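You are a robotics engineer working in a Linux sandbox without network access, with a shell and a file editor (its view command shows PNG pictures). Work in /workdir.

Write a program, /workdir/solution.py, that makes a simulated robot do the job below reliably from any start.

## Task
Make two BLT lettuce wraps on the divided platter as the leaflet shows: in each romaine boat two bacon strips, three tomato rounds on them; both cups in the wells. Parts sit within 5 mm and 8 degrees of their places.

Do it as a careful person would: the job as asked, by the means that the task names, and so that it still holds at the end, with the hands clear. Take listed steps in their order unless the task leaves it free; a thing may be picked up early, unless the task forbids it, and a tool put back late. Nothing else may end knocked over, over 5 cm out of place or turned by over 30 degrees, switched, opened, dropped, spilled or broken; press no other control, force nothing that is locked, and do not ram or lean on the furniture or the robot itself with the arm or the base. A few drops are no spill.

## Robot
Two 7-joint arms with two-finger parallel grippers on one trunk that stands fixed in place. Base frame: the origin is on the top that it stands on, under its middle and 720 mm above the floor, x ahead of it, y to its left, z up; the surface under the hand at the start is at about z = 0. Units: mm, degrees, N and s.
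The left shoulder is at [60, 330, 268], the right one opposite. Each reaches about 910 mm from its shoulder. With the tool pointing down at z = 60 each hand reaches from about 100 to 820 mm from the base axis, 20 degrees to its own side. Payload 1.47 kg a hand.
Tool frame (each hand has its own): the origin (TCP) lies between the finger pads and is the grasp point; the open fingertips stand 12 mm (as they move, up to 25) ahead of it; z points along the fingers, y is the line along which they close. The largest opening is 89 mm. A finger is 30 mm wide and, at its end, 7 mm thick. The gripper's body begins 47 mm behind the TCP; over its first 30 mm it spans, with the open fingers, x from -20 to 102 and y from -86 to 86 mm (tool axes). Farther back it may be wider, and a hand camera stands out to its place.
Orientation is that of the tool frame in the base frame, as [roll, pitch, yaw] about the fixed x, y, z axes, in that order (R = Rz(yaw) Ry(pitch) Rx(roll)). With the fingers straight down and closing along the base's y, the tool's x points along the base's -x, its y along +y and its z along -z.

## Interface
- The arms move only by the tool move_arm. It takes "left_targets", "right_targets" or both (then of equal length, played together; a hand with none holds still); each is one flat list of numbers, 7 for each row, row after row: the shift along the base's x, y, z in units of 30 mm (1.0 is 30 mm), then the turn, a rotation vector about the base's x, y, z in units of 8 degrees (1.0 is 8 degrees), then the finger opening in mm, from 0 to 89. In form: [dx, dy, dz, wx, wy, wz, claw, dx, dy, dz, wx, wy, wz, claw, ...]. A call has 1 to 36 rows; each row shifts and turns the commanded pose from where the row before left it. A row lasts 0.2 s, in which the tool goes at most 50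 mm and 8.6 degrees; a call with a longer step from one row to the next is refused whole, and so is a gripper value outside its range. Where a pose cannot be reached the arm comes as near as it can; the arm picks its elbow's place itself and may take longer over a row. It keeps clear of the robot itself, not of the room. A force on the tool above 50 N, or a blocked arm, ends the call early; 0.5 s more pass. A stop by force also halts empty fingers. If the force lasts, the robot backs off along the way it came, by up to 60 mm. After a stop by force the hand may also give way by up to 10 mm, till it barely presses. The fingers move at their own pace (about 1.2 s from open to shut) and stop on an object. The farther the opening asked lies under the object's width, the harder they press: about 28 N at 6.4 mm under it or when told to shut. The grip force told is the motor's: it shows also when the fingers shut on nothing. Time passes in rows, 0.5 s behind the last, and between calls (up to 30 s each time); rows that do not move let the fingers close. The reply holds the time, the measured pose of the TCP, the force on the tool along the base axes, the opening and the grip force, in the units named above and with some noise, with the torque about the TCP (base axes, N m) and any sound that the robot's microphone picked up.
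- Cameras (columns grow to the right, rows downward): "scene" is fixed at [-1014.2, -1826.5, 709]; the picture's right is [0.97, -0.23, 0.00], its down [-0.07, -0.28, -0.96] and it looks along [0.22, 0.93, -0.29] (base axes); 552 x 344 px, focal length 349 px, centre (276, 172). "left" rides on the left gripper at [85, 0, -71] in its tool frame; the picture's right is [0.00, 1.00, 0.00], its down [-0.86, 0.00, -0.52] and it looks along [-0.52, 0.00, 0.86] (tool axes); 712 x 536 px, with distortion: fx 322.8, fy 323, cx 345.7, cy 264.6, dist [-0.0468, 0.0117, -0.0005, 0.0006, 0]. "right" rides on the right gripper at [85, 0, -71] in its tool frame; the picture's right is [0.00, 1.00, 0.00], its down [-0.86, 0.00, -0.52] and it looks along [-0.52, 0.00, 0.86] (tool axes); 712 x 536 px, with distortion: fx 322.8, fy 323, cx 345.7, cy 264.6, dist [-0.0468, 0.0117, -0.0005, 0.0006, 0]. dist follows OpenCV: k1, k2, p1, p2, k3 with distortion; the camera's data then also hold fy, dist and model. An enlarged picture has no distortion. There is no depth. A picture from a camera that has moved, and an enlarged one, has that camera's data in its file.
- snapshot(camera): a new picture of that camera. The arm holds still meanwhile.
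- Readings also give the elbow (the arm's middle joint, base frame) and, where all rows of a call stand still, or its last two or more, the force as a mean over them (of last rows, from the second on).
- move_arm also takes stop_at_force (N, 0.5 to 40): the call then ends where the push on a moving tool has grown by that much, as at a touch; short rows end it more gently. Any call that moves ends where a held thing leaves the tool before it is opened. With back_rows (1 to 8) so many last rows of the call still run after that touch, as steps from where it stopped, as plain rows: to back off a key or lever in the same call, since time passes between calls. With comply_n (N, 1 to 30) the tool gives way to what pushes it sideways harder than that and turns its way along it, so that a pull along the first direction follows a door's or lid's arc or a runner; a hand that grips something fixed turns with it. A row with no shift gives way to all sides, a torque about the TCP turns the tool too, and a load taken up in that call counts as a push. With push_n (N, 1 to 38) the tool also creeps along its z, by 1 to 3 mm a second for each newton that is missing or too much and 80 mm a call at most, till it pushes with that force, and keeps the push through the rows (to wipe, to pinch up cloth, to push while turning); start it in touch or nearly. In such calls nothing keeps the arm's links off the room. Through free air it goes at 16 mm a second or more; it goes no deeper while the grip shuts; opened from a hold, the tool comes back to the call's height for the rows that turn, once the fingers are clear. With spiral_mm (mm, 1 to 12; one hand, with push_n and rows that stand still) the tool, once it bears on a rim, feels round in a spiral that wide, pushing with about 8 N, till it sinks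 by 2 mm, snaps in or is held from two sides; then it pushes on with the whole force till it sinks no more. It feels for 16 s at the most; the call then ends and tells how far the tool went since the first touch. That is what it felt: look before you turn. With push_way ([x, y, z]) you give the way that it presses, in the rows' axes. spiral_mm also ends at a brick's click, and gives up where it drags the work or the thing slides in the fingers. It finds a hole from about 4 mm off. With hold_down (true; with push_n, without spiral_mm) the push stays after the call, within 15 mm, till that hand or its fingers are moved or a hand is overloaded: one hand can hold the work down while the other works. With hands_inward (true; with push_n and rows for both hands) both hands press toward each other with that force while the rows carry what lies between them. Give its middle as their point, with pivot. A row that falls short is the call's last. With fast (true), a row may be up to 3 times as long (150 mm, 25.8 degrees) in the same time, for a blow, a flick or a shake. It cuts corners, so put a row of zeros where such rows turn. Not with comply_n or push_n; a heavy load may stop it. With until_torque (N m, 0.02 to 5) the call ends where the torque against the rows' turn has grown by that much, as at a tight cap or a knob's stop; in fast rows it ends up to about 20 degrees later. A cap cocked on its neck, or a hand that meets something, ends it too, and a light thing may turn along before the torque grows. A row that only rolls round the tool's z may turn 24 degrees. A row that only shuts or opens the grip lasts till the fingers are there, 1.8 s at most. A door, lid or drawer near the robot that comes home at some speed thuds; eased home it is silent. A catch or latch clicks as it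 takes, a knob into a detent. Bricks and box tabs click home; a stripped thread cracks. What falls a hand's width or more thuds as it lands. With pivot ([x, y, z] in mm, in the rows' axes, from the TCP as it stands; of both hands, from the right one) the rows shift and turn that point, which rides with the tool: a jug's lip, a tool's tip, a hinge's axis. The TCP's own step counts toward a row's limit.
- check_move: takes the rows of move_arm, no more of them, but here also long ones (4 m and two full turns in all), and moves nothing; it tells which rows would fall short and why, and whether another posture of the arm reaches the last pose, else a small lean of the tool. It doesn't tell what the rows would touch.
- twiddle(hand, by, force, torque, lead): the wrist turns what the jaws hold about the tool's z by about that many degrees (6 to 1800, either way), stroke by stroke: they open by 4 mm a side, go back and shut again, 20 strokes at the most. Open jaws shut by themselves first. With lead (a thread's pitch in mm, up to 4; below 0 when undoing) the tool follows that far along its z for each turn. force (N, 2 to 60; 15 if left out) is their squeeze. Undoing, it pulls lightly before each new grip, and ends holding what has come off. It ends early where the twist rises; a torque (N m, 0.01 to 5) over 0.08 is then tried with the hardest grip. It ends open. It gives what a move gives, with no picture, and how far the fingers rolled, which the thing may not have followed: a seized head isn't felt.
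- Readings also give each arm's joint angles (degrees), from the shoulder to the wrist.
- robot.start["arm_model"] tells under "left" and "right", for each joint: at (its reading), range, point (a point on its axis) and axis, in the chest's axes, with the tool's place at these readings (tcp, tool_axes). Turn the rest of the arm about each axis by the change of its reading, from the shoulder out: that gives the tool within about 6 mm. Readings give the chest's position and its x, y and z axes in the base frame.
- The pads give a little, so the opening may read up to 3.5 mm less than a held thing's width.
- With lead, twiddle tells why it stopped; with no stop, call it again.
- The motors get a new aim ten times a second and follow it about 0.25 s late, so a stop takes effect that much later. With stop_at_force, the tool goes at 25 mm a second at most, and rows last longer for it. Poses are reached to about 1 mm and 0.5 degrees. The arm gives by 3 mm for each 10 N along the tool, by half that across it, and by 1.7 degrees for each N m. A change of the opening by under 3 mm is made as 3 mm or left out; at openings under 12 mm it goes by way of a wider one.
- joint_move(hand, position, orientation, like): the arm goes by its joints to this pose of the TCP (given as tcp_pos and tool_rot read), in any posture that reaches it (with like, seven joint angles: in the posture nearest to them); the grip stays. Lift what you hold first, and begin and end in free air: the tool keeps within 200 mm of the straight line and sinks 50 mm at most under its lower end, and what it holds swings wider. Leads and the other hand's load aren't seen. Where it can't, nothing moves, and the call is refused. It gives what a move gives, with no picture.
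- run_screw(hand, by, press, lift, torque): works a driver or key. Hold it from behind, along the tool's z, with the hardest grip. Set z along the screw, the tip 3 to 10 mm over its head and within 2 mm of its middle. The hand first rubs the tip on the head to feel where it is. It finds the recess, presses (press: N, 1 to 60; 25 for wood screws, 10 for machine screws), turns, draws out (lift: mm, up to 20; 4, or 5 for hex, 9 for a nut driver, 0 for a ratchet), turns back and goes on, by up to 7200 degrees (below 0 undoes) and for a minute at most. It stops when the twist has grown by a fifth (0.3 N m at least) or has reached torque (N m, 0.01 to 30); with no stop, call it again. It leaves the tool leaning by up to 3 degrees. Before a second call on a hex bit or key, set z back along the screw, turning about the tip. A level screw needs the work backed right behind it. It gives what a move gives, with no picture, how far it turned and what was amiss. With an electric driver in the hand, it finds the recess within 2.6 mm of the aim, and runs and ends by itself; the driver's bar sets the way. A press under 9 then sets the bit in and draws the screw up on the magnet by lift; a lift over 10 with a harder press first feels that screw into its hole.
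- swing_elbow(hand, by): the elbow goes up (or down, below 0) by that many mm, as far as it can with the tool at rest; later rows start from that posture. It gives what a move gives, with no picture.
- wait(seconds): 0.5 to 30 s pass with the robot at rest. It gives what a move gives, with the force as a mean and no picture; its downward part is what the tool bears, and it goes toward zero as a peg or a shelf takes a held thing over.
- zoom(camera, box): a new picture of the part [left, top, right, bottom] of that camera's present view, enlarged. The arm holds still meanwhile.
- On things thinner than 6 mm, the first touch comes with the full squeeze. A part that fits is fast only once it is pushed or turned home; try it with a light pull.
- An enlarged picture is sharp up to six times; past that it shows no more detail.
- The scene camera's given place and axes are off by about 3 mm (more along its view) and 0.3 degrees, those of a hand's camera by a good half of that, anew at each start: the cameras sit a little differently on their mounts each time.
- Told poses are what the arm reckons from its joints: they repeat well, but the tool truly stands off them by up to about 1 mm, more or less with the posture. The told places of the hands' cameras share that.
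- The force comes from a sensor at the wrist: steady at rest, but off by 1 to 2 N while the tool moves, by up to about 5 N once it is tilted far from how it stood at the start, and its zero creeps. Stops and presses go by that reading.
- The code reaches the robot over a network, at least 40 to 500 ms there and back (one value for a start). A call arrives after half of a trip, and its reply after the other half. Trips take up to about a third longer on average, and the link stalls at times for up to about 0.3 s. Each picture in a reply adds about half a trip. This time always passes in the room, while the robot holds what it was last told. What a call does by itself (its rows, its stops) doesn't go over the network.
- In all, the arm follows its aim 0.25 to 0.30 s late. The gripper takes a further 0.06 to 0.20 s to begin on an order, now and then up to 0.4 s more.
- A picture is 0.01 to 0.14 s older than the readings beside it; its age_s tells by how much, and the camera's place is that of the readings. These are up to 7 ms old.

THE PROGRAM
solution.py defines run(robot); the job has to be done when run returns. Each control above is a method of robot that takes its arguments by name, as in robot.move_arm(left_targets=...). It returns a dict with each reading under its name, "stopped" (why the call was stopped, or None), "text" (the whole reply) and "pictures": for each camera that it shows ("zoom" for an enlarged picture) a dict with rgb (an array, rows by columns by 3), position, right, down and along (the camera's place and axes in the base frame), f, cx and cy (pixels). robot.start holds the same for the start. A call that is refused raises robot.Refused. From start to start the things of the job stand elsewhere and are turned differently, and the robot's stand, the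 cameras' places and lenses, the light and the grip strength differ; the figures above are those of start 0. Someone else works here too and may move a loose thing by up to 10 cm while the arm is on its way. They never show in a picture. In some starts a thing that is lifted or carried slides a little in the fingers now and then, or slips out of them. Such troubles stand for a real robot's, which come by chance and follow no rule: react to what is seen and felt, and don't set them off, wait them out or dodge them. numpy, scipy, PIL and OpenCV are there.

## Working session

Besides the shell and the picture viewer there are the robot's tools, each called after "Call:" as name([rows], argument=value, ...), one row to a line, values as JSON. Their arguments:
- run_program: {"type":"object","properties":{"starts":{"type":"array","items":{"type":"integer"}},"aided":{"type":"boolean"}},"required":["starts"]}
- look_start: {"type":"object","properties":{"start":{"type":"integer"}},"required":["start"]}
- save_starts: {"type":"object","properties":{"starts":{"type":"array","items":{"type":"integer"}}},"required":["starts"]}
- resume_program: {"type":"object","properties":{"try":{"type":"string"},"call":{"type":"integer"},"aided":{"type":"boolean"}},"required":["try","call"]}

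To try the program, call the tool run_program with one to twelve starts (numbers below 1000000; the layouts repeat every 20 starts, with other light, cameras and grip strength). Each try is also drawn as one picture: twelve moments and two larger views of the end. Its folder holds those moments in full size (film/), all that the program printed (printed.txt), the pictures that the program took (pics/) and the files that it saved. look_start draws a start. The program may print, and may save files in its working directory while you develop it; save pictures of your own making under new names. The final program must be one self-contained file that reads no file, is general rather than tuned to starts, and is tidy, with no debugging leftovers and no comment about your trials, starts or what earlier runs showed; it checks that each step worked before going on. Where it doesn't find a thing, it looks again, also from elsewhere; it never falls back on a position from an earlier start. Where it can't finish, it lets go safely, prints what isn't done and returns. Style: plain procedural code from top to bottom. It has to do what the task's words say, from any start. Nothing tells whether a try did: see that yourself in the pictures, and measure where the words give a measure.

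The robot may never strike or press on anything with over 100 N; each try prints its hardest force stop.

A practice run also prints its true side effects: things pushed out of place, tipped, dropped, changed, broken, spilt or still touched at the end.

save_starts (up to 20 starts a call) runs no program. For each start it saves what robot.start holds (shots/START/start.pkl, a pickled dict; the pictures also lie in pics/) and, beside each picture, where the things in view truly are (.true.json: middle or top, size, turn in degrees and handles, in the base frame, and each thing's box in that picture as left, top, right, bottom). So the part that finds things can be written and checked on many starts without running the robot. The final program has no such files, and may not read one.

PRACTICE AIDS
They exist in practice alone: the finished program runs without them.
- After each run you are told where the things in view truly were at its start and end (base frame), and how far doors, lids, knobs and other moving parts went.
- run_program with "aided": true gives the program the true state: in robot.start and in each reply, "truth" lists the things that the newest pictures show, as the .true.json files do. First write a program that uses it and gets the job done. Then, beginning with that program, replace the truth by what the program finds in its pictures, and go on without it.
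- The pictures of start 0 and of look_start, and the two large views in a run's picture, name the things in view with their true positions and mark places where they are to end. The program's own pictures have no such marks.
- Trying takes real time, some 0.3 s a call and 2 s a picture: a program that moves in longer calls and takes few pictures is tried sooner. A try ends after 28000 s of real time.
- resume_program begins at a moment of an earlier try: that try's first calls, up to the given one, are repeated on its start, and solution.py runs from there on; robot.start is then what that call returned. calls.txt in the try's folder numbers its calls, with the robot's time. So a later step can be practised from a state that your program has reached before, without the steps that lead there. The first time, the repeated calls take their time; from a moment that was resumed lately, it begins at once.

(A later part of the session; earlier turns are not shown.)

```bash
cd /workdir && cat act.py
```

```text
# ---------------------------------------------------------------- moving

SIDE = {"left": 1, "right": -1}
FINGERS_DOWN = np.diag([-1.0, 1.0, -1.0])
CLOSE_IN = 200  # nearer to the column than this, the plain posture can't hold the tool upright
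ROBOT = {}      # the robot, its last reply, each hand's ordered opening, and where a slip was felt


class Setback(Exception):
    """A step didn't work as planned."""


class LostHold(Setback):
    """The fingers don't hold the part."""


def reading(hand, name):
    return ROBOT["reply"][f"{hand}_{name}"]


def tool(hand):
    rot = Rotation.from_euler("xyz", reading(hand, "tool_rot"), degrees=True).as_matrix()
    return np.array(reading(hand, "tcp_pos"), float), rot


def pointing_down(yaw, pitch=0.0):
    """The tool with its camera looking toward `yaw`; a pitch makes the camera look steeper."""
    return turn([0, 0, yaw]) @ turn([0, pitch, 0]) @ FINGERS_DOWN


def yaw_of(rot):
    return heading_of(rot @ FINGERS_DOWN)


def column(hand):
    """Where the arm's own upright column stands."""
    return np.array(ROBOT["robot"].start["arm_model"][hand]["point"][0][:2], float)


def radius(hand, position):
    return np.linalg.norm(position[..., :2] - column(hand), axis=-1)


def bearing(hand, position):
    dx, dy = position[:2] - column(hand)
    return np.degrees(np.arctan2(dy, dx))


def outward(hand, position):
    return turn([0, 0, bearing(hand, position)])[:, 0]


def leaning(hand, position, rot, lean):
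    """The tool leant away from the column, so that its fingers point toward it."""
    return turn(np.cross([0, 0, lean], outward(hand, position))) @ rot


def twist(hand, pose):
    """How far the wrist is rolled from the middle of its range, at which the camera faces the column."""
    return wrap(yaw_of(pose[1]) - bearing(hand, pose[0]) - 180)


def rows_to(hand, goal, step):
    """Rows straight to the goal, but round the column, rolling the wrist the way that its joint allows."""
    pos, rot = tool(hand)
    yaw, goal_yaw = yaw_of(rot), yaw_of(goal[1])
    spin = wrap(goal_yaw - yaw)
    wrist = SIDE[hand] * reading(hand, "joint angles")[6] + spin - wrap(bearing(hand, goal[0]) - bearing(hand, pos))
    if abs(wrist) > 190 and abs(spin) > 20:
        spin -= 360 * np.sign(wrist)
    lean = turn([0, 0, -yaw]) @ rot
    tip_over = turn_of(turn([0, 0, -goal_yaw]) @ goal[1] @ lean.T)
    least = min(radius(hand, pos), radius(hand, goal[0]), CLOSE_IN + 20)
    length = np.linalg.norm(goal[0] - pos) * max(1, least / radius(hand, np.linspace(pos, goal[0])).min())
    count = int(np.ceil(max(1, length / step, np.hypot(spin, np.linalg.norm(tip_over)) / 8)))
    rows = []
    for part, point in zip(np.linspace(0, 1, count + 1)[1:], np.linspace(pos, goal[0], count + 1)[1:]):
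        next_pos = point + max(0, least - radius(hand, point)) * outward(hand, point)
        next_rot = turn([0, 0, yaw + spin * part]) @ turn(tip_over * part) @ lean
        rows.append([*(next_pos - pos) / 30, *turn_of(next_rot @ rot.T) / 8, ROBOT[hand]])
        pos, rot = next_pos, next_rot
    return rows


def play(hand, rows, **options):
    """Plays the rows. Returns why they were cut short, or an empty text."""
    for first in range(0, len(rows), 36):
        targets = [float(value) for row in rows[first:first + 36] for value in row]
        ROBOT["reply"] = ROBOT["robot"].move_arm(**{f"{hand}_targets": targets}, **options)
        if ROBOT["reply"]["stopped"]:
            return ROBOT["reply"]["stopped"]
    return ""


def move(hand, goal, opening=None, step=40, touch=None, within=3.0):
    """Moves to the goal. With `touch` it ends where it meets that force, and returns True then.

    A light grip can feel like a slip, so a slip is only noted here; the next picture decides.
    """
    if opening is not None:
        ROBOT[hand] = opening
    gap = np.inf
    for _ in range(12):
        stopped = play(hand, rows_to(hand, goal, step), **({"stop_at_force": touch} if touch else {}))
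        if "as was asked" in stopped:
            return True
        if "left the tool" in stopped:
            ROBOT["slip"] = tool(hand)[0]
            note("slip felt", ROBOT["slip"], reading(hand, "gripper_width"), reading(hand, "finger_force"))  #dev
            continue
        if stopped:
            raise Setback(stopped.split(";")[0])
        pos, rot = tool(hand)
        last_gap, gap = gap, max(np.linalg.norm(pos - goal[0]), np.linalg.norm(turn_of(rot @ goal[1].T)))
        if gap <= within:
            return False
        note("short", hand, pos, goal[0], reading(hand, "joint angles"))  #dev
        if gap > 0.8 * last_gap:
            break
    raise Setback("the arm fell short")


def set_fingers(hand, opening, rests=1):
    ROBOT[hand] = opening
    if play(hand, [[0, 0, 0, 0, 0, 0, opening]] * (1 + rests)):
        ROBOT["reply"] = ROBOT["robot"].wait(seconds=2)


def at_height(hand, pose, height):
    """The pose at another height; close to the column, the way up slants outward."""
    slant = np.clip(150 - radius(hand, pose[0]), 0, max(0, 0.7 * (height - 55)))
    return np.r_[pose[0][:2], height] + slant * outward(hand, pose[0]), pose[1]


def rise(hand, height, step=40):
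    if tool(hand)[0][2] < height - 1:
        move(hand, at_height(hand, tool(hand), height), step=step, within=25)


def change_posture(hand, roll=0.0, wrist_over=False, lean=0.0):
    """Takes the arm's plain posture, high over the table, or the one with the wrist turned over.

    With the wrist turned over the tool comes upright close to the arm's own column.
    """
    rise(hand, 130)
    pos, rot = tool(hand)
    direction, roll_joint = bearing(hand, pos), SIDE[hand] * roll
    like = [-SIDE[hand] * direction, -35, 0, 140, 0, 70, roll_joint]
    if wrist_over:
        way = 1 if roll_joint >= 0 else -1
        like = [like[0], 1.4 * lean - 15, 0, 130, 170 * way, -62, roll_joint - 172 * way]
    goal_rot = leaning(hand, pos, pointing_down(direction + 180 + roll), lean)
    angles = Rotation.from_matrix(goal_rot).as_euler("xyz", degrees=True)
    for reach, height in ((np.clip(radius(hand, pos), 270, 340), 250), (360, 330), (260, 330)):
        spot = np.r_[column(hand), height] + reach * outward(hand, pos)
        move(hand, (spot, pointing_down(yaw_of(rot))), within=np.inf)
        note("posture", hand, wrist_over, reading(hand, "joint angles"))  #dev
        try:
            ROBOT["reply"] = ROBOT["robot"].joint_move(hand=hand, position=spot.tolist(), orientation=angles.tolist(),
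                                                       like=[float(angle) for angle in like])
            return
        except ROBOT["robot"].Refused:
            continue
    raise Setback("the arm finds no way into its other posture")


def travel(hand, goal):
    """Takes the empty hand, open, to a pose well above the table, in the plain posture."""
    rise(hand, 110)
    if abs(reading(hand, "joint angles")[4]) > 90:
        change_posture(hand)
    move(hand, goal, opening=89, within=np.inf)
    joints = reading(hand, "joint angles")
    if max(abs(joints[2]), abs(joints[4])) > 50 or np.linalg.norm(tool(hand)[0] - goal[0]) > 15:
        change_posture(hand)
        move(hand, goal, within=np.inf)


def park(hand):
    travel(hand, (np.array([300.0, SIDE[hand] * 480, 260]), pointing_down(180)))


def look(hand):
    picture = ROBOT["robot"].snapshot(camera=hand)
    keep(picture, hand)  #dev
    return make_view(picture["pictures"][hand], hand, tool(hand), reading(hand, "gripper_width"))


def overview(hand, x, y, height=270.0):
    travel(hand, (np.array([x, y, height]), pointing_down(180, 15)))
    return look(hand)


# ---------------------------------------------------------------- the platter

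# The leaflet's places in its order, as (ahead, left, up) from the platter's middle. Of one
# kind the place farthest from the hand comes first, so that nothing is carried over it later.
PLACES = {
    "boat": [(0, -96, 12), (0, 96, 12)],
    "bacon": [(3, lane + side, 4) for lane in (96, -96) for side in (14, -14)],
    "tomato": [(ahead, lane, 10) for lane in (96, -96) for ahead in (44, 3, -38)],
    "pickle": [(52, 0, 15.5)],
    "sauce": [(-52, 0, 15.5)],
}
PLATTER = {}  # its pose as each hand measures it
PLACED = {}   # for each filled place, as a pair of kind and position: the part's pose on the platter


def open_places(kind):
    return [place for place in PLACES[kind] if (kind, place) not in PLACED]


def placed_parts(hand):
    return [(kind, compose(PLATTER[hand], pose)) for (kind, _), pose in PLACED.items()]


def find_platter(hand):
    for x in (370, 300, 440):
        for y in (60, -80, 200, 340):
            view = overview(hand, x, SIDE[hand] * y)
            for rough in search("platter", view)[:3]:
                pose, quality = fit("platter", rough, [view], [10, 10, 3, 0.5, 0.5, 5])
                note("platter", pose, quality)  #dev
                if quality > 0.88:
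                    return level([*pose[0][:2], 7], heading_of(pose[1]))
    raise Setback("the platter isn't to be seen")


def calibrate(hand, pose):
    """Finds the camera's true mount and its colour cast from three views of the empty platter."""
    for _ in range(3):
        views = []
        for roll in (-100, 0, 100):
            rot = pointing_down(bearing(hand, pose[0]) + 180 + roll, 12)
            travel(hand, (np.r_[pose[0][:2] + 10 * rot[:2, 0], 190], rot))
            views.append(look(hand))
        pose, quality = fit("platter", pose, views, [20, 20, 0.1, 0.05, 0.05, 5], with_mount=True)
        note("calibrated", hand, pose, quality, MOUNT[hand])  #dev
        if quality > 0.8:
            break
        MOUNT[hand] = np.zeros(6)
        pose = find_platter(hand)
    else:
        raise Setback("the views of the platter don't agree")
    floor = carried(pose, [(a, b, -1) for a in range(-90, 91, 10) for b in (-120, -100, -80, 80, 100, 120)])
    colours = np.vstack([sample(view["log"], project(view, floor)[None])[0] for view in views])
    seen = np.hstack([sample(view["free"], project(view, floor)[None])[0] for view in views]) > 0.9
    colours = colours[seen & (colours.max(axis=1) < np.log(252))]
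    if len(colours) > 20:
        CAST[hand] = np.median(colours - colours[:, 1:2], axis=0)
    PLATTER[hand] = pose


def follow_platter(hand, view, cover=()):
    """Whether a picture shows the platter where it was; if it has slid a little, that is taken up."""
    pose, quality = fit("platter", PLATTER[hand], [without(view, [*cover, *placed_parts(hand)])],
                        [3, 3, 0.1, 0.05, 0.05, 1.5])
    slid = np.linalg.norm(carried(pose, SHAPE["platter"]) - carried(PLATTER[hand], SHAPE["platter"]), axis=1).max()
    note("follow %.2f %.2f" % (quality, slid), pose[0] - PLATTER[hand][0])  #dev
    if quality > 0.85 and slid > 2.5:
        PLATTER[hand] = pose
    return quality > 0.55


def platter_view(hand):
    """A picture of the whole platter, which is sought anew if it has been moved."""
    view = overview(hand, PLATTER[hand][0][0] + 40, PLATTER[hand][0][1], 220.0)
    if not follow_platter(hand, view):
        PLATTER["left"] = PLATTER["right"] = find_platter(hand)
        view = overview(hand, PLATTER[hand][0][0] + 40, PLATTER[hand][0][1], 220.0)
    return view


def leaflet_overlap(hand, points):
    """How deep points reach into the room that is left free for the leaflet, leaning behind the platter."""
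    a, b, z = ((points - PLATTER[hand][0]) @ PLATTER[hand][1]).T
    return max(0.0, np.minimum(a - 155 - 0.65 * z, 340 - abs(b)).max())


def on_platter(hand, position, margin=10):
    a, b, _ = PLATTER[hand][1].T @ (position - PLATTER[hand][0]).T
    return (abs(a) < 113 + margin) & (abs(b) < 147 + margin)


def look_of(hand, kind, pose):
    """The outline to fit: of a tomato round in a boat, on the bacon, only the top face stands out."""
    a, b, _ = relative(PLATTER[hand], pose)[0]
    return "topping" if kind == "tomato" and abs(a) < 75 and abs(abs(b) - 96) < 40 else kind


# ---------------------------------------------------------------- picking up

LONG = ("boat", "bacon")
FLAT = ("bacon", "tomato")
CUPS = ("pickle", "sauce")
HALF_HEIGHT = {"boat": 13, "bacon": 2, "tomato": 4, "pickle": 16.5, "sauce": 16.5}
# The openings to come down with, to grip and to let go; the food takes only about a millimetre's squeeze.
OPEN = {"boat": 89, "bacon": 36, "tomato": 49, "pickle": 70, "sauce": 70}
SHUT = {"boat": 76.5, "bacon": 26, "tomato": 38, "pickle": 53, "sauce": 53}
LET_GO = {"boat": 89, "bacon": 31, "tomato": 44, "pickle": 64, "sauce": 64}
# How much tighter the grip may get where it keeps failing, and the least force that it must show.
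TIGHTER = {"boat": 1, "bacon": 0.5, "tomato": 1.3, "pickle": 1, "sauce": 1}
LEAST_GRIP = {"boat": 2.5, "bacon": 0.2, "tomato": 0, "pickle": 3, "sauce": 3}
HAND_CORNERS = np.array([(x, y, z) for x in (-20, 115) for y in (-86, 86) for z in (-47, -90)])
IN_HAND_DOUBT = [1.0, 0.5, 3, 1.5, 6, 1.5]  # a held part may slide or sag between the pads


def grip_point(kind, pose):
    """Where the TCP is to be: a boat is held toward its stem, where it fits the fingers, a cup by its rim."""
    if kind == "boat":
        return carried(pose, [-55, 0, 14])
    if kind in FLAT:
        return pose[0] + [0, 0, tip_ahead(SHUT[kind]) - HALF_HEIGHT[kind] + 0.5]
    return carried(pose, [0, 0, 15]) + [0, 0, 9]


def is_close_in(hand, kind, pose):
    return radius(hand, grip_point(kind, pose)) < CLOSE_IN


def loose_parts(hand, kind, view):
    """The parts of that kind in a picture that aren't in their places yet, with how well each shows."""
    found = []
    placed = [pose for other_kind, pose in placed_parts(hand) if other_kind == kind]
    for rough in search(kind, view, placed):
        guesses = [rough]
        if kind in CUPS:  # a cup may stand aslant on a board's edge
            guesses += [(rough[0] - turn(tip)[:, 2] * [16, 16, 0], turn(tip)) for tip in ring(20, 0, 4)]
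        fits = [fit(look_of(hand, kind, rough), guess, [view], [10, 10, 2, 8, 8, 8], reaches=(12, 6, 3, 2))
                for guess in guesses]
        pose, quality = max(fits, key=lambda result: result[1] - tilt_of(result[0][1]) / 200)
        known = any(np.linalg.norm(pose[0][:2] - other[0][:2]) < 10 for other in placed)
        least = 0.8 if leaflet_overlap(hand, pose[0][None] * [1, 1, 0]) else 0.66 if kind in CUPS else 0.55
        note("  seen", kind, pose, quality, known)  #dev
        if quality > least and not known and radius(hand, pose[0]) < 680:
            found.append((pose, quality))
    return found


def find_part(hand, kind, lost_at=None):
    """Looks from one spot after another for a part. Returns its pose and the picture that shows it.

    After a setback it looks on the platter first, and then where that happened.
    """
    spots = []
    if lost_at is not None:
        view = platter_view(hand)
        for pose, _ in loose_parts(hand, kind, view):
            if on_platter(hand, pose[0]):
< truncated lines 352-474 >
... reading(hand, "finger_force") < 0.5:
        set_fingers(hand, LET_GO[kind])
    raise LostHold(f"the {kind} isn't between the fingers")


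def pick_up(hand, kind, pose, view, tried, lost_holds):
    """Grips a part, with the hand turned otherwise than in `tried`. Returns its pose in the tool frame."""
    yaw = choose_yaw(hand, kind, pose, view, tried)
    opening = SHUT[kind] - TIGHTER[kind] * np.clip((lost_holds - 1) / 2, 0, 1)
    tried.append(yaw)
    note("PICK", kind, pose, yaw)  #dev
    pose = come_down_round(hand, kind, pose, yaw, view)
    set_fingers(hand, opening + 3.5)  # this centres the part, so that the last stroke is short and soft
    for _ in range(3):
        set_fingers(hand, opening, rests=3)
        note("grip", kind, opening, reading(hand, "gripper_width"), reading(hand, "finger_force"))  #dev
        if reading(hand, "finger_force") >= LEAST_GRIP[kind]:
            break
    else:
        raise LostHold(f"the fingers have no proper hold on the {kind}")
    position, rot = relative(tool(hand), pose)
    return measure_held(hand, kind, (position * [1, 0, 1], rot), [3, 1, 0.5, 2, 3, 2])[0]


# ---------------------------------------------------------------- setting down

def turned_by(kind, rot):
    """How far a part is turned from the way it is to lie; a strip may lie either way round."""
    return {"boat": heading_of(rot), "bacon": wrap(2 * heading_of(rot)) / 2}.get(kind, 0.0)


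def tool_pose_for(kind, held, target, yaw):
    """The tool's pose that has the held part level at the target, with the hand turned about as `yaw`."""
    rot = pointing_down(yaw)
    normal = rot @ held[1][:, 2]
    axis = np.cross(normal * np.sign(normal[2]), [0, 0, 1])
    tilt = tilt_of(rot @ held[1])
    if tilt > (2 if kind == "boat" else 5):
        rot = turn(axis / np.linalg.norm(axis) * min(tilt, 15)) @ rot
    rot = turn([0, 0, -turned_by(kind, target[1].T @ rot @ held[1])]) @ rot
    return target[0] - rot @ held[0], rot


def carry(hand, kind, held, goal):
    """Lifts the held part just clear of everything on the table and brings it over the goal."""
    height = (65 if kind == "boat" else 48) + HALF_HEIGHT[kind] - (goal[1] @ held[0])[2]
    move(hand, raised(tool(hand), 10), step=5, within=8)
    rise(hand, height, step=25)
    move(hand, (np.r_[goal[0][:2], height], goal[1]), step=30)


def let_go(hand, kind):
    set_fingers(hand, LET_GO[kind], rests=2)
    move(hand, raised(tool(hand), 25), step=8, within=15)


def free_spot(hand, kind, pose, view):
    """A bare spot near a part, on a board if there is one, where the plain posture reaches well."""
    grid, uv, clutter = clutter_plan(view, 8)
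    room = depth_inside(kind, heading_of(pose[1]), margin=20) > -14
    cost = 3000 * (1 - mean_under(1 - clutter, room)) + np.linalg.norm(grid - pose[0][:2], axis=2)
    cost += 120 * mean_under(sample(colour_map(view, "wood"), uv), room)
    grip_offset = grip_point(kind, pose)[:2] - pose[0][:2]
    points = np.c_[grid.reshape(-1, 2), np.zeros(cost.size)]
    cost[(radius(hand, grid + grip_offset) < CLOSE_IN + 15) | on_platter(hand, points, 40).reshape(cost.shape)] = np.inf
    note("spot", grid[np.unravel_index(cost.argmin(), cost.shape)], cost.min())  #dev
    return level([*grid[np.unravel_index(cost.argmin(), cost.shape)], 8 + HALF_HEIGHT[kind]], heading_of(pose[1]))


def move_out(hand, kind, held, spot):
    """Lays the held part flat on a spot, from where it can be taken anew."""
    yaw = yaw_of(tool(hand)[1])
    if kind not in LONG:
        yaw += wrap(bearing(hand, spot[0]) - bearing(hand, tool(hand)[0]))
    goal = tool_pose_for(kind, held, spot, yaw)
    carry(hand, kind, held, goal)
    held, _ = measure_held(hand, kind, held, IN_HAND_DOUBT)
    if not move(hand, raised(goal, 8), step=4, touch=3):
        move(hand, raised(goal, -12), step=1, touch=2)
    let_go(hand, kind)


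def set_down(hand, kind, held, aim):
    """Brings the held part to `aim`, a pose on the platter, and lets it go there."""
    def goal(above=0.0):
        pose = tool_pose_for(kind, held, compose(PLATTER[hand], aim), heading_of(PLATTER[hand][1]) + 180)
        # Food is let go just above its bed, so that the fingers stay off the boat's sloping walls.
        tips = 22.5 if kind == "bacon" else 17
        return raised(pose, above + max(0, tips - lowest_tip(pose, SHUT[kind])))

    if kind == "boat" and np.linalg.norm(goal()[0] - tool(hand)[0]) < 30:
        move(hand, raised(tool(hand), 10), step=5)
    else:
        # The last stretch comes in from the side, so that it doesn't pass over the part's neighbours.
        aside = 0 if kind in CUPS else 70 * SIDE[hand]
        carry(hand, kind, held, (goal()[0] + PLATTER[hand][1][:, 1] * aside, goal()[1]))
        held, view = measure_held(hand, kind, held, IN_HAND_DOUBT)
        follow_platter(hand, view, [(kind, compose(tool(hand), held))])
        move(hand, (np.r_[goal()[0][:2], tool(hand)[0][2]], goal()[1]), step=25)
    move(hand, goal(12), step=10)
    held, _ = measure_held(hand, kind, held, IN_HAND_DOUBT)
    move(hand, goal(8), step=4)
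    move(hand, goal(0 if kind in FLAT else -1.5), step=1.3, touch=2.5)
    note("down", bool(ROBOT["reply"]["stopped"]), tool(hand)[0] - goal()[0], reading(hand, "force"), reading(hand, "joint angles"))  #dev
    let_go(hand, kind)


def drag(hand, over, top, change):
    """From a pose over a flat part, rests the shut fingertips on its top and draws it along."""
    move(hand, at_height(hand, over, with_tips_at(over, 0, top + 45)[0][2]), opening=0, step=30, within=12)
    set_fingers(hand, 0, rests=2)
    unloaded = reading(hand, "force")[2]
    move(hand, with_tips_at(over, 0, top + 15), step=15, within=5)
    if move(hand, with_tips_at(over, 0, top + 5), step=3, touch=2) \
            or move(hand, with_tips_at(over, 0, top - 12), step=1, touch=2):
        note("DRAG", change, lowest_tip(tool(hand), 0), unloaded, reading(hand, "force"), reading(hand, "joint angles"))  #dev
        play(hand, rows_to(hand, shifted(tool(hand), change), 1.5), push_n=float(max(1, 2 + unloaded)), push_way=[0, 0, -1])
        note("dragged", lowest_tip(tool(hand), 0), reading(hand, "force"))  #dev
    rise(hand, 90, step=10)


def slide(hand, kind, pose, aim):
    """Draws a flat part from one pose on the platter to another."""
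    over = compose(PLATTER[hand], pose)[0], pointing_down(heading_of(PLATTER[hand][1]) + 180)
    shift = 1.1 * PLATTER[hand][1] @ (aim[0] - pose[0]) * [1, 1, 0]  # the part lags a little
    drag(hand, over, over[0][2] + HALF_HEIGHT[kind], np.r_[shift, 0, 0, -turned_by(kind, pose[1])])


def draw_out(hand, kind, pose, view):
    """Draws a flat part away from the column, where it lies too close for the fingers to get beside it."""
    lean, away = 25, outward(hand, pose[0])
    change_posture(hand, wrist_over=True, lean=lean)
    rot = leaning(hand, pose[0], pointing_down(bearing(hand, pose[0]) + 180), lean)
    move(hand, (np.r_[pose[0][:2], 110] + 60 * away, rot), opening=OPEN[kind], within=25)
    pose = measure_again(hand, kind, pose, [view])
    low_corner = pose[0] + away * max(10, 117 - radius(hand, pose[0]))
    over = low_corner - rot @ [15, 0, tip_ahead(0)], rot
    shift = away * (160 - radius(hand, pose[0]))
    drag(hand, over, pose[0][2] + SHAPE[kind][:, 2].max() + 19 * np.sin(np.radians(tilt_of(pose[1]))), np.r_[shift, 0, 0, 0])
    set_fingers(hand, OPEN[kind])
    measure_again(hand, kind, level([*(pose[0] + 0.9 * shift)[:2], 8 + HALF_HEIGHT[kind]]), [])


def clear_hand(hand, kind):
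    """After a setback: lays down what the hand may still hold, and lifts the hand."""
    if 0 < ROBOT[hand] < LET_GO[kind]:
        move(hand, with_tips_at(tool(hand), ROBOT[hand], 0), step=1.5, touch=2, within=np.inf)
        let_go(hand, kind)
    rise(hand, 110, step=15)


# ---------------------------------------------------------------- checking

def aim_for(kind, place):
    """Where to set a part: at its place, in line with its boat, and just clear of its neighbours."""
    aim = np.array(place, float)
    if kind == "boat":  # it comes to rest a little short of where it is held
        return level(aim + [1.2, 0, 0])
    if kind in CUPS:
        return level(aim)
    for (other_kind, other_place), pose in PLACED.items():
        apart = np.subtract(place, other_place)
        if other_kind == "boat" and abs(apart[1]) < 30:
            aim[:2] += (carried(pose, apart) - place)[:2] / 2 + (apart[:2] - [3, 0]) * [0.03, 0.06]
    axis, gap = (1, 29.3) if kind == "bacon" else (0, 41.7)
    for (other_kind, _), pose in PLACED.items():
        apart = aim - pose[0]
        if other_kind == kind and np.linalg.norm(apart[:2]) < gap:
            aim[axis] += np.sign(apart[axis]) * min(gap - abs(apart[axis]), 2)
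    return level(aim)


def pose_on_platter(hand, kind, guess, view):
    """The pose on the platter of a part near `guess`; None if the picture doesn't show it there."""
    pose = compose(PLATTER[hand], guess)
    pose, quality = fit(look_of(hand, kind, pose), pose, [view], [5, 5, 0.5, 3, 3, 5])
    near = min(PLACES[kind], key=lambda place: np.linalg.norm(guess[0] - place))  #dev
    note("placed", kind, near, relative(PLATTER[hand], pose)[0] - near, heading_of(relative(PLATTER[hand], pose)[1]), tilt_of(pose[1]), quality, off=(kind, pose), true_place=near)  #dev
    least = 0.5 if kind == "sauce" else 0.65  # the near part of that cup's rim is lost against its dark wall
    return relative(PLATTER[hand], pose) if quality > least else None


def measure_placed(hand, kind, guess):
    """The same, from close by and from up to three sides."""
    for ahead, aside in ((15, 0), (-25, -40), (40, 40)):
        spot = carried(PLATTER[hand], [guess[0][0] / 2 + ahead, 0.8 * guess[0][1] + aside, 150])
        rise(hand, 90)
        move(hand, (spot, pointing_down(heading_of(PLATTER[hand][1]) + 180, 10)), opening=89, within=20)
        view = look(hand)
        if not follow_platter(hand, view, [(kind, compose(PLATTER[hand], guess))]):
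            continue
        pose = pose_on_platter(hand, kind, guess, view)
        if pose is not None:
            return pose
    return None


def sits_well(kind, place, pose, slack=0.0):
    """Whether a part is safely within the task's limits, and leaves its neighbours their room."""
    if pose is None:
        return False
    most_off, most_turned = (3.3, 3.5) if kind == "boat" else (3.7, 6)
    room = {"bacon": 26.2, "tomato": 38.8}.get(kind, 0)
    others = [PLACED.get((kind, other), level(other))[0] for other in PLACES[kind] if other != place]
    return (np.linalg.norm(pose[0][:2] - place[:2]) < most_off + slack and tilt_of(pose[1]) < 7
            and abs(turned_by(kind, pose[1])) < most_turned + slack
            and all(np.linalg.norm((pose[0] - other)[:2]) > room - slack for other in others))


def settle(hand, kind, place, guess):
    """Measures the part at a place and slides a flat one home. Returns whether it sits well then."""
    for slides_left in range(3 if kind in FLAT else 0, -1, -1):
        pose = measure_placed(hand, kind, guess)
        if sits_well(kind, place, pose):
            PLACED[kind, place] = pose
            return True
        if pose is None or not slides_left:
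            return False
        guess = aim_for(kind, place)
        slide(hand, kind, pose, guess)


def check_platter(hand):
    """Measures the placed parts anew, and reopens the places of those that have shifted."""
    view = platter_view(hand)
    bacon_covered = any(kind == "tomato" for kind, _ in PLACED)
    for (kind, place), guess in list(PLACED.items()):
        if kind == "bacon" and bacon_covered:
            continue
        if not sits_well(kind, place, pose_on_platter(hand, kind, guess, view), 0.8) \
                and not sits_well(kind, place, measure_placed(hand, kind, guess), 0.8):
            print(f"a {kind} has left its place")
            del PLACED[kind, place]


# ---------------------------------------------------------------- the job

def place_one(hand, kind, pose, view, tried, lost_holds):
    """Takes a part to an open place, or one step toward it."""
    position, rot = relative(PLATTER[hand], pose)
    place = min(open_places(kind), key=lambda place: np.linalg.norm(position[:2] - place[:2]))
    if np.linalg.norm(position[:2] - place[:2]) > 25 or abs(turned_by(kind, rot)) > 20:
        place = open_places(kind)[0]
    elif settle(hand, kind, place, level([*position[:2], place[2]], turned_by(kind, rot))):
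        return
    if kind == "tomato" and radius(hand, pose[0]) < 130 and len(tried) % 3 < 2:
        tried.append(bearing(hand, pose[0]))
        draw_out(hand, kind, pose, view)
        return
    held = pick_up(hand, kind, pose, view, tried, lost_holds)
    aslant = kind not in LONG and tilt_of(tool(hand)[1] @ held[1]) > 10
    if is_close_in(hand, kind, pose) or (aslant and not on_platter(hand, pose[0])):
        move_out(hand, kind, held, free_spot(hand, kind, pose, view))
        return
    aim = aim_for(kind, place)
    set_down(hand, kind, held, aim)
    if not settle(hand, kind, place, aim):
        raise Setback(f"the {kind} doesn't sit in its place")


def fill_places(hand, kind):
    lost_at, tried, setbacks = None, [], []
    for _ in range(2 * len(PLACES[kind]) + 16):
        pose, view = find_part(hand, kind, lost_at)
        if pose is None:
            raise Setback(f"no more {kind} is to be seen")
        ROBOT["slip"] = None
        try:
            place_one(hand, kind, pose, view, tried, sum(isinstance(setback, LostHold) for setback in setbacks))
            lost_at, tried, setbacks = None, [], []
        except Setback as setback:
            print(f"{kind}: {setback}")
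            lost_at = tool(hand)[0] if ROBOT["slip"] is None else ROBOT["slip"]
            setbacks.append(setback)
            clear_hand(hand, kind)
        if not open_places(kind):
            return
        if len(setbacks) > 8:
            break
    raise Setback(f"too many setbacks with the {kind}")


def run(robot):
    ROBOT.update(robot=robot, reply=robot.start, left=89, right=89, slip=None)
    try:
        park("left")
        calibrate("right", find_platter("right"))
        park("right")
        calibrate("left", PLATTER["right"])
        for _ in range(3 * len(PLACES)):
            unfinished = [kind for kind in PLACES if open_places(kind)]
            if not unfinished:
                break
            hand, idle_hand = ("right", "left") if unfinished[0] in FLAT else ("left", "right")
            park(idle_hand)
            fill_places(hand, unfinished[0])
            check_platter(hand)
    except Setback as setback:
        print(f"giving up: {setback}")
        for hand in SIDE:
            set_fingers(hand, 89)
            play(hand, rows_to(hand, at_height(hand, tool(hand), 270), 20))
    for kind in PLACES:
        if open_places(kind):
            print(f"not done: {len(open_places(kind))} of {len(PLACES[kind])} places for {kind}")
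    final()  #dev
```

```bash
cd /workdir && sed -n 340,480p act.py
```

```text
def find_part(hand, kind, lost_at=None):
    """Looks from one spot after another for a part. Returns its pose and the picture that shows it.

    After a setback it looks on the platter first, and then where that happened.
    """
    spots = []
    if lost_at is not None:
        view = platter_view(hand)
        for pose, _ in loose_parts(hand, kind, view):
            if on_platter(hand, pose[0]):
                return pose, view
        spots.append(np.clip(lost_at[:2] + [50, 0], [320, -650], [430, 650]))
    spots += [PLATTER[hand][0][:2] + [ahead, SIDE[hand] * aside]
              for ahead in (60, -10, 130) for aside in (310, 190, 430, 0, 550, -150)]
    for spot in spots:
        view = overview(hand, *spot)
        found = loose_parts(hand, kind, view)
        if found:
            near = spot if lost_at is None else lost_at[:2]
            pose, _ = min(found, key=lambda part: (part[1] < 0.7, not on_platter(hand, part[0][0]),
                                                   max(0, CLOSE_IN - radius(hand, part[0][0])),
                                                   np.linalg.norm(part[0][0][:2] - near)))
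            return pose, view
    return None, None


def choose_yaw(hand, kind, pose, view, avoid):
    """The turn of the hand that leaves most room for the fingers and suits the arm."""
    point = grip_point(kind, pose)
    grid, _, clutter = clutter_plan(view, pose[0][2] + HALF_HEIGHT[kind] / 2)
    pads = [(x, side * (OPEN[kind] / 2 + y), 0) for x in range(-16, 17, 4) for y in (2, 5, 8, 11) for side in (-1, 1)]
    costs = {}
    for yaw in [heading_of(pose[1]), heading_of(pose[1]) + 180] if kind in LONG else range(0, 360, 10):
        grasp = point, pointing_down(yaw)
        cells = (carried(grasp, pads)[:, :2] - grid[0, 0]) / CELL
        roll = abs(twist(hand, grasp))
        cost = 100 * sample(clutter, cells[None, :, ::-1]).mean() + abs(wrap(yaw - 180)) / 12
        cost += 5 * leaflet_overlap(hand, carried(grasp, HAND_CORNERS)) + 5 * max(0, roll - 140)
        cost += sum(30 * np.cos(np.radians(yaw - tried)) ** 8 for tried in avoid)
        if is_close_in(hand, kind, pose):
            cost += 2 * max(0, roll - np.clip(radius(hand, point) - 85, 20, 45)) + 3 * max(0, 10 - roll)
        if kind not in LONG and tilt_of(pose[1]) > 10:
            cost += 300 * abs(pose[1][:, 2] @ grasp[1][:, 1])
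        costs[yaw] = cost
    return min(costs, key=costs.get)


def grasp_pose(hand, kind, pose, yaw):
    """The tool's pose for the grip: in line with a long part, and leaning away from a column close by."""
    point, rot = grip_point(kind, pose), pointing_down(yaw)
    if kind in LONG:
        heading, slope = heading_of(pose[1]), np.degrees(np.arcsin(pose[1][2, 0]))
        pitch = np.clip(-slope, -25, 25) if abs(slope) > 4 else 0
        rot = turn([0, 0, heading]) @ turn([0, pitch, 0]) @ pointing_down(0 if abs(wrap(yaw - heading)) < 90 else 180)
    away, distance = outward(hand, point), radius(hand, point)
    if kind in CUPS:  # the pads are wide enough to take a cup a little off its middle
        aside = np.clip(138 - distance, 0, 7)
        point, distance = point + away * aside, distance + aside
    lean = np.clip(0.65 * (138 - distance), 0, 21)
    if kind in FLAT:  # the leaning fingertips' low corner must come beside the part
        point = point - away * np.clip(distance - 101, 0, 0.35 * lean)
    leant = leaning(hand, point, rot, lean)
    return point + (rot - leant)[:, 2] * (tip_ahead(SHUT[kind]) if kind in FLAT else 9), leant


def lowest_tip(pose, opening):
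    return carried(pose, [(x, y, tip_ahead(opening)) for x in (-15, 15)
                          for y in (-opening / 2 - 7, opening / 2 + 7)])[:, 2].min()


def with_tips_at(pose, opening, height):
    return raised(pose, height - lowest_tip(pose, opening))


def measure_again(hand, kind, pose, views):
    """Adds a picture from where the hand is, and refines the part's pose with it."""
    views.append(look(hand))
    pose, _ = fit(look_of(hand, kind, pose), pose, views, [10, 10, 6, 10, 10, 8])
    _, quality = fit(look_of(hand, kind, pose), pose, views[-1:], [1, 1, 0.5, 2, 2, 1], reaches=(2.5,))
    note("measured", kind, pose, quality, off=(kind, pose))  #dev
    if quality < 0.5:
        raise Setback(f"the {kind} isn't where it was seen")
    return pose


def come_down_round(hand, kind, pose, yaw, view):
    """Lowers the open fingers round a part, looking again on the way. Returns the part's pose."""
    opening, half, views = OPEN[kind], HALF_HEIGHT[kind], [view]
    grasp = grasp_pose(hand, kind, pose, yaw)
    if is_close_in(hand, kind, pose):
        change_posture(hand, twist(hand, grasp), wrist_over=True)
    elif abs(reading(hand, "joint angles")[2]) > 25:
        change_posture(hand, twist(hand, tool(hand)))
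    height = with_tips_at(grasp, opening, max(60, pose[0][2] + half + 35))[0][2]
    move(hand, at_height(hand, grasp, height + 60), opening=opening, within=40)
    move(hand, at_height(hand, grasp, height), step=30, within=8)
    pose = measure_again(hand, kind, pose, views)
    top = pose[0][2] + half + SHAPE[kind][:, 1].max() * np.sin(np.radians(tilt_of(pose[1])))
    if move(hand, with_tips_at(grasp_pose(hand, kind, pose, yaw), opening, top + 7), step=4, touch=3, within=5):
        raise Setback(f"something is in the way over the {kind}")
    pose = measure_again(hand, kind, pose, views)
    grasp = grasp_pose(hand, kind, pose, yaw)
    move(hand, with_tips_at(grasp, opening, top + 5), step=4)
    if kind not in FLAT:
        if move(hand, grasp, step=1.5, touch=2.5):
            raise Setback(f"a finger met the {kind} or its neighbour")
        return pose
    touched = move(hand, with_tips_at(grasp, opening, pose[0][2] - half - 3), step=1, touch=2)
    ground = lowest_tip(tool(hand), opening)
    note("ground %.1f" % ground, touched)  #dev
    if ground > pose[0][2] + half + 0.7:
        raise Setback(f"a finger met the {kind} or its neighbour")
    if touched:
        move(hand, raised(tool(hand), 0.3 + tip_ahead(SHUT[kind]) - tip_ahead(opening)))
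        if tilt_of(pose[1]) < 8 and abs(ground + half - pose[0][2]) < 3:
            pose = level([*pose[0][:2], ground + half - 0.2], heading_of(pose[1]))
    return pose


def measure_held(hand, kind, held, doubt):
    """The held part's pose in the tool frame, and the picture that shows it.

    If it doesn't show, the hand looks once more against another background.
    """
    for again in (False, True):
        if again:
            rise(hand, tool(hand)[0][2] + 35, step=10)
        view = look(hand)
        pose, quality = fit(kind, held, [dict(view, camera=relative(tool(hand), view["camera"]))], doubt)
        note("held", kind, pose[0], turn_of(pose[1] @ FINGERS_DOWN)[:2], quality, reading(hand, "finger_force"), off=(kind, compose(tool(hand), pose)))  #dev
        if quality > 0.5 and abs(pose[0][2] - held[0][2]) < (20 if kind == "boat" else 8):
            return pose, view
    if reading(hand, "finger_force") < 0.5:
        set_fingers(hand, LET_GO[kind])
    raise LostHold(f"the {kind} isn't between the fingers")


def pick_up(hand, kind, pose, view, tried, lost_holds):
    """Grips a part, with the hand turned otherwise than in `tried`. Returns its pose in the tool frame."""
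```

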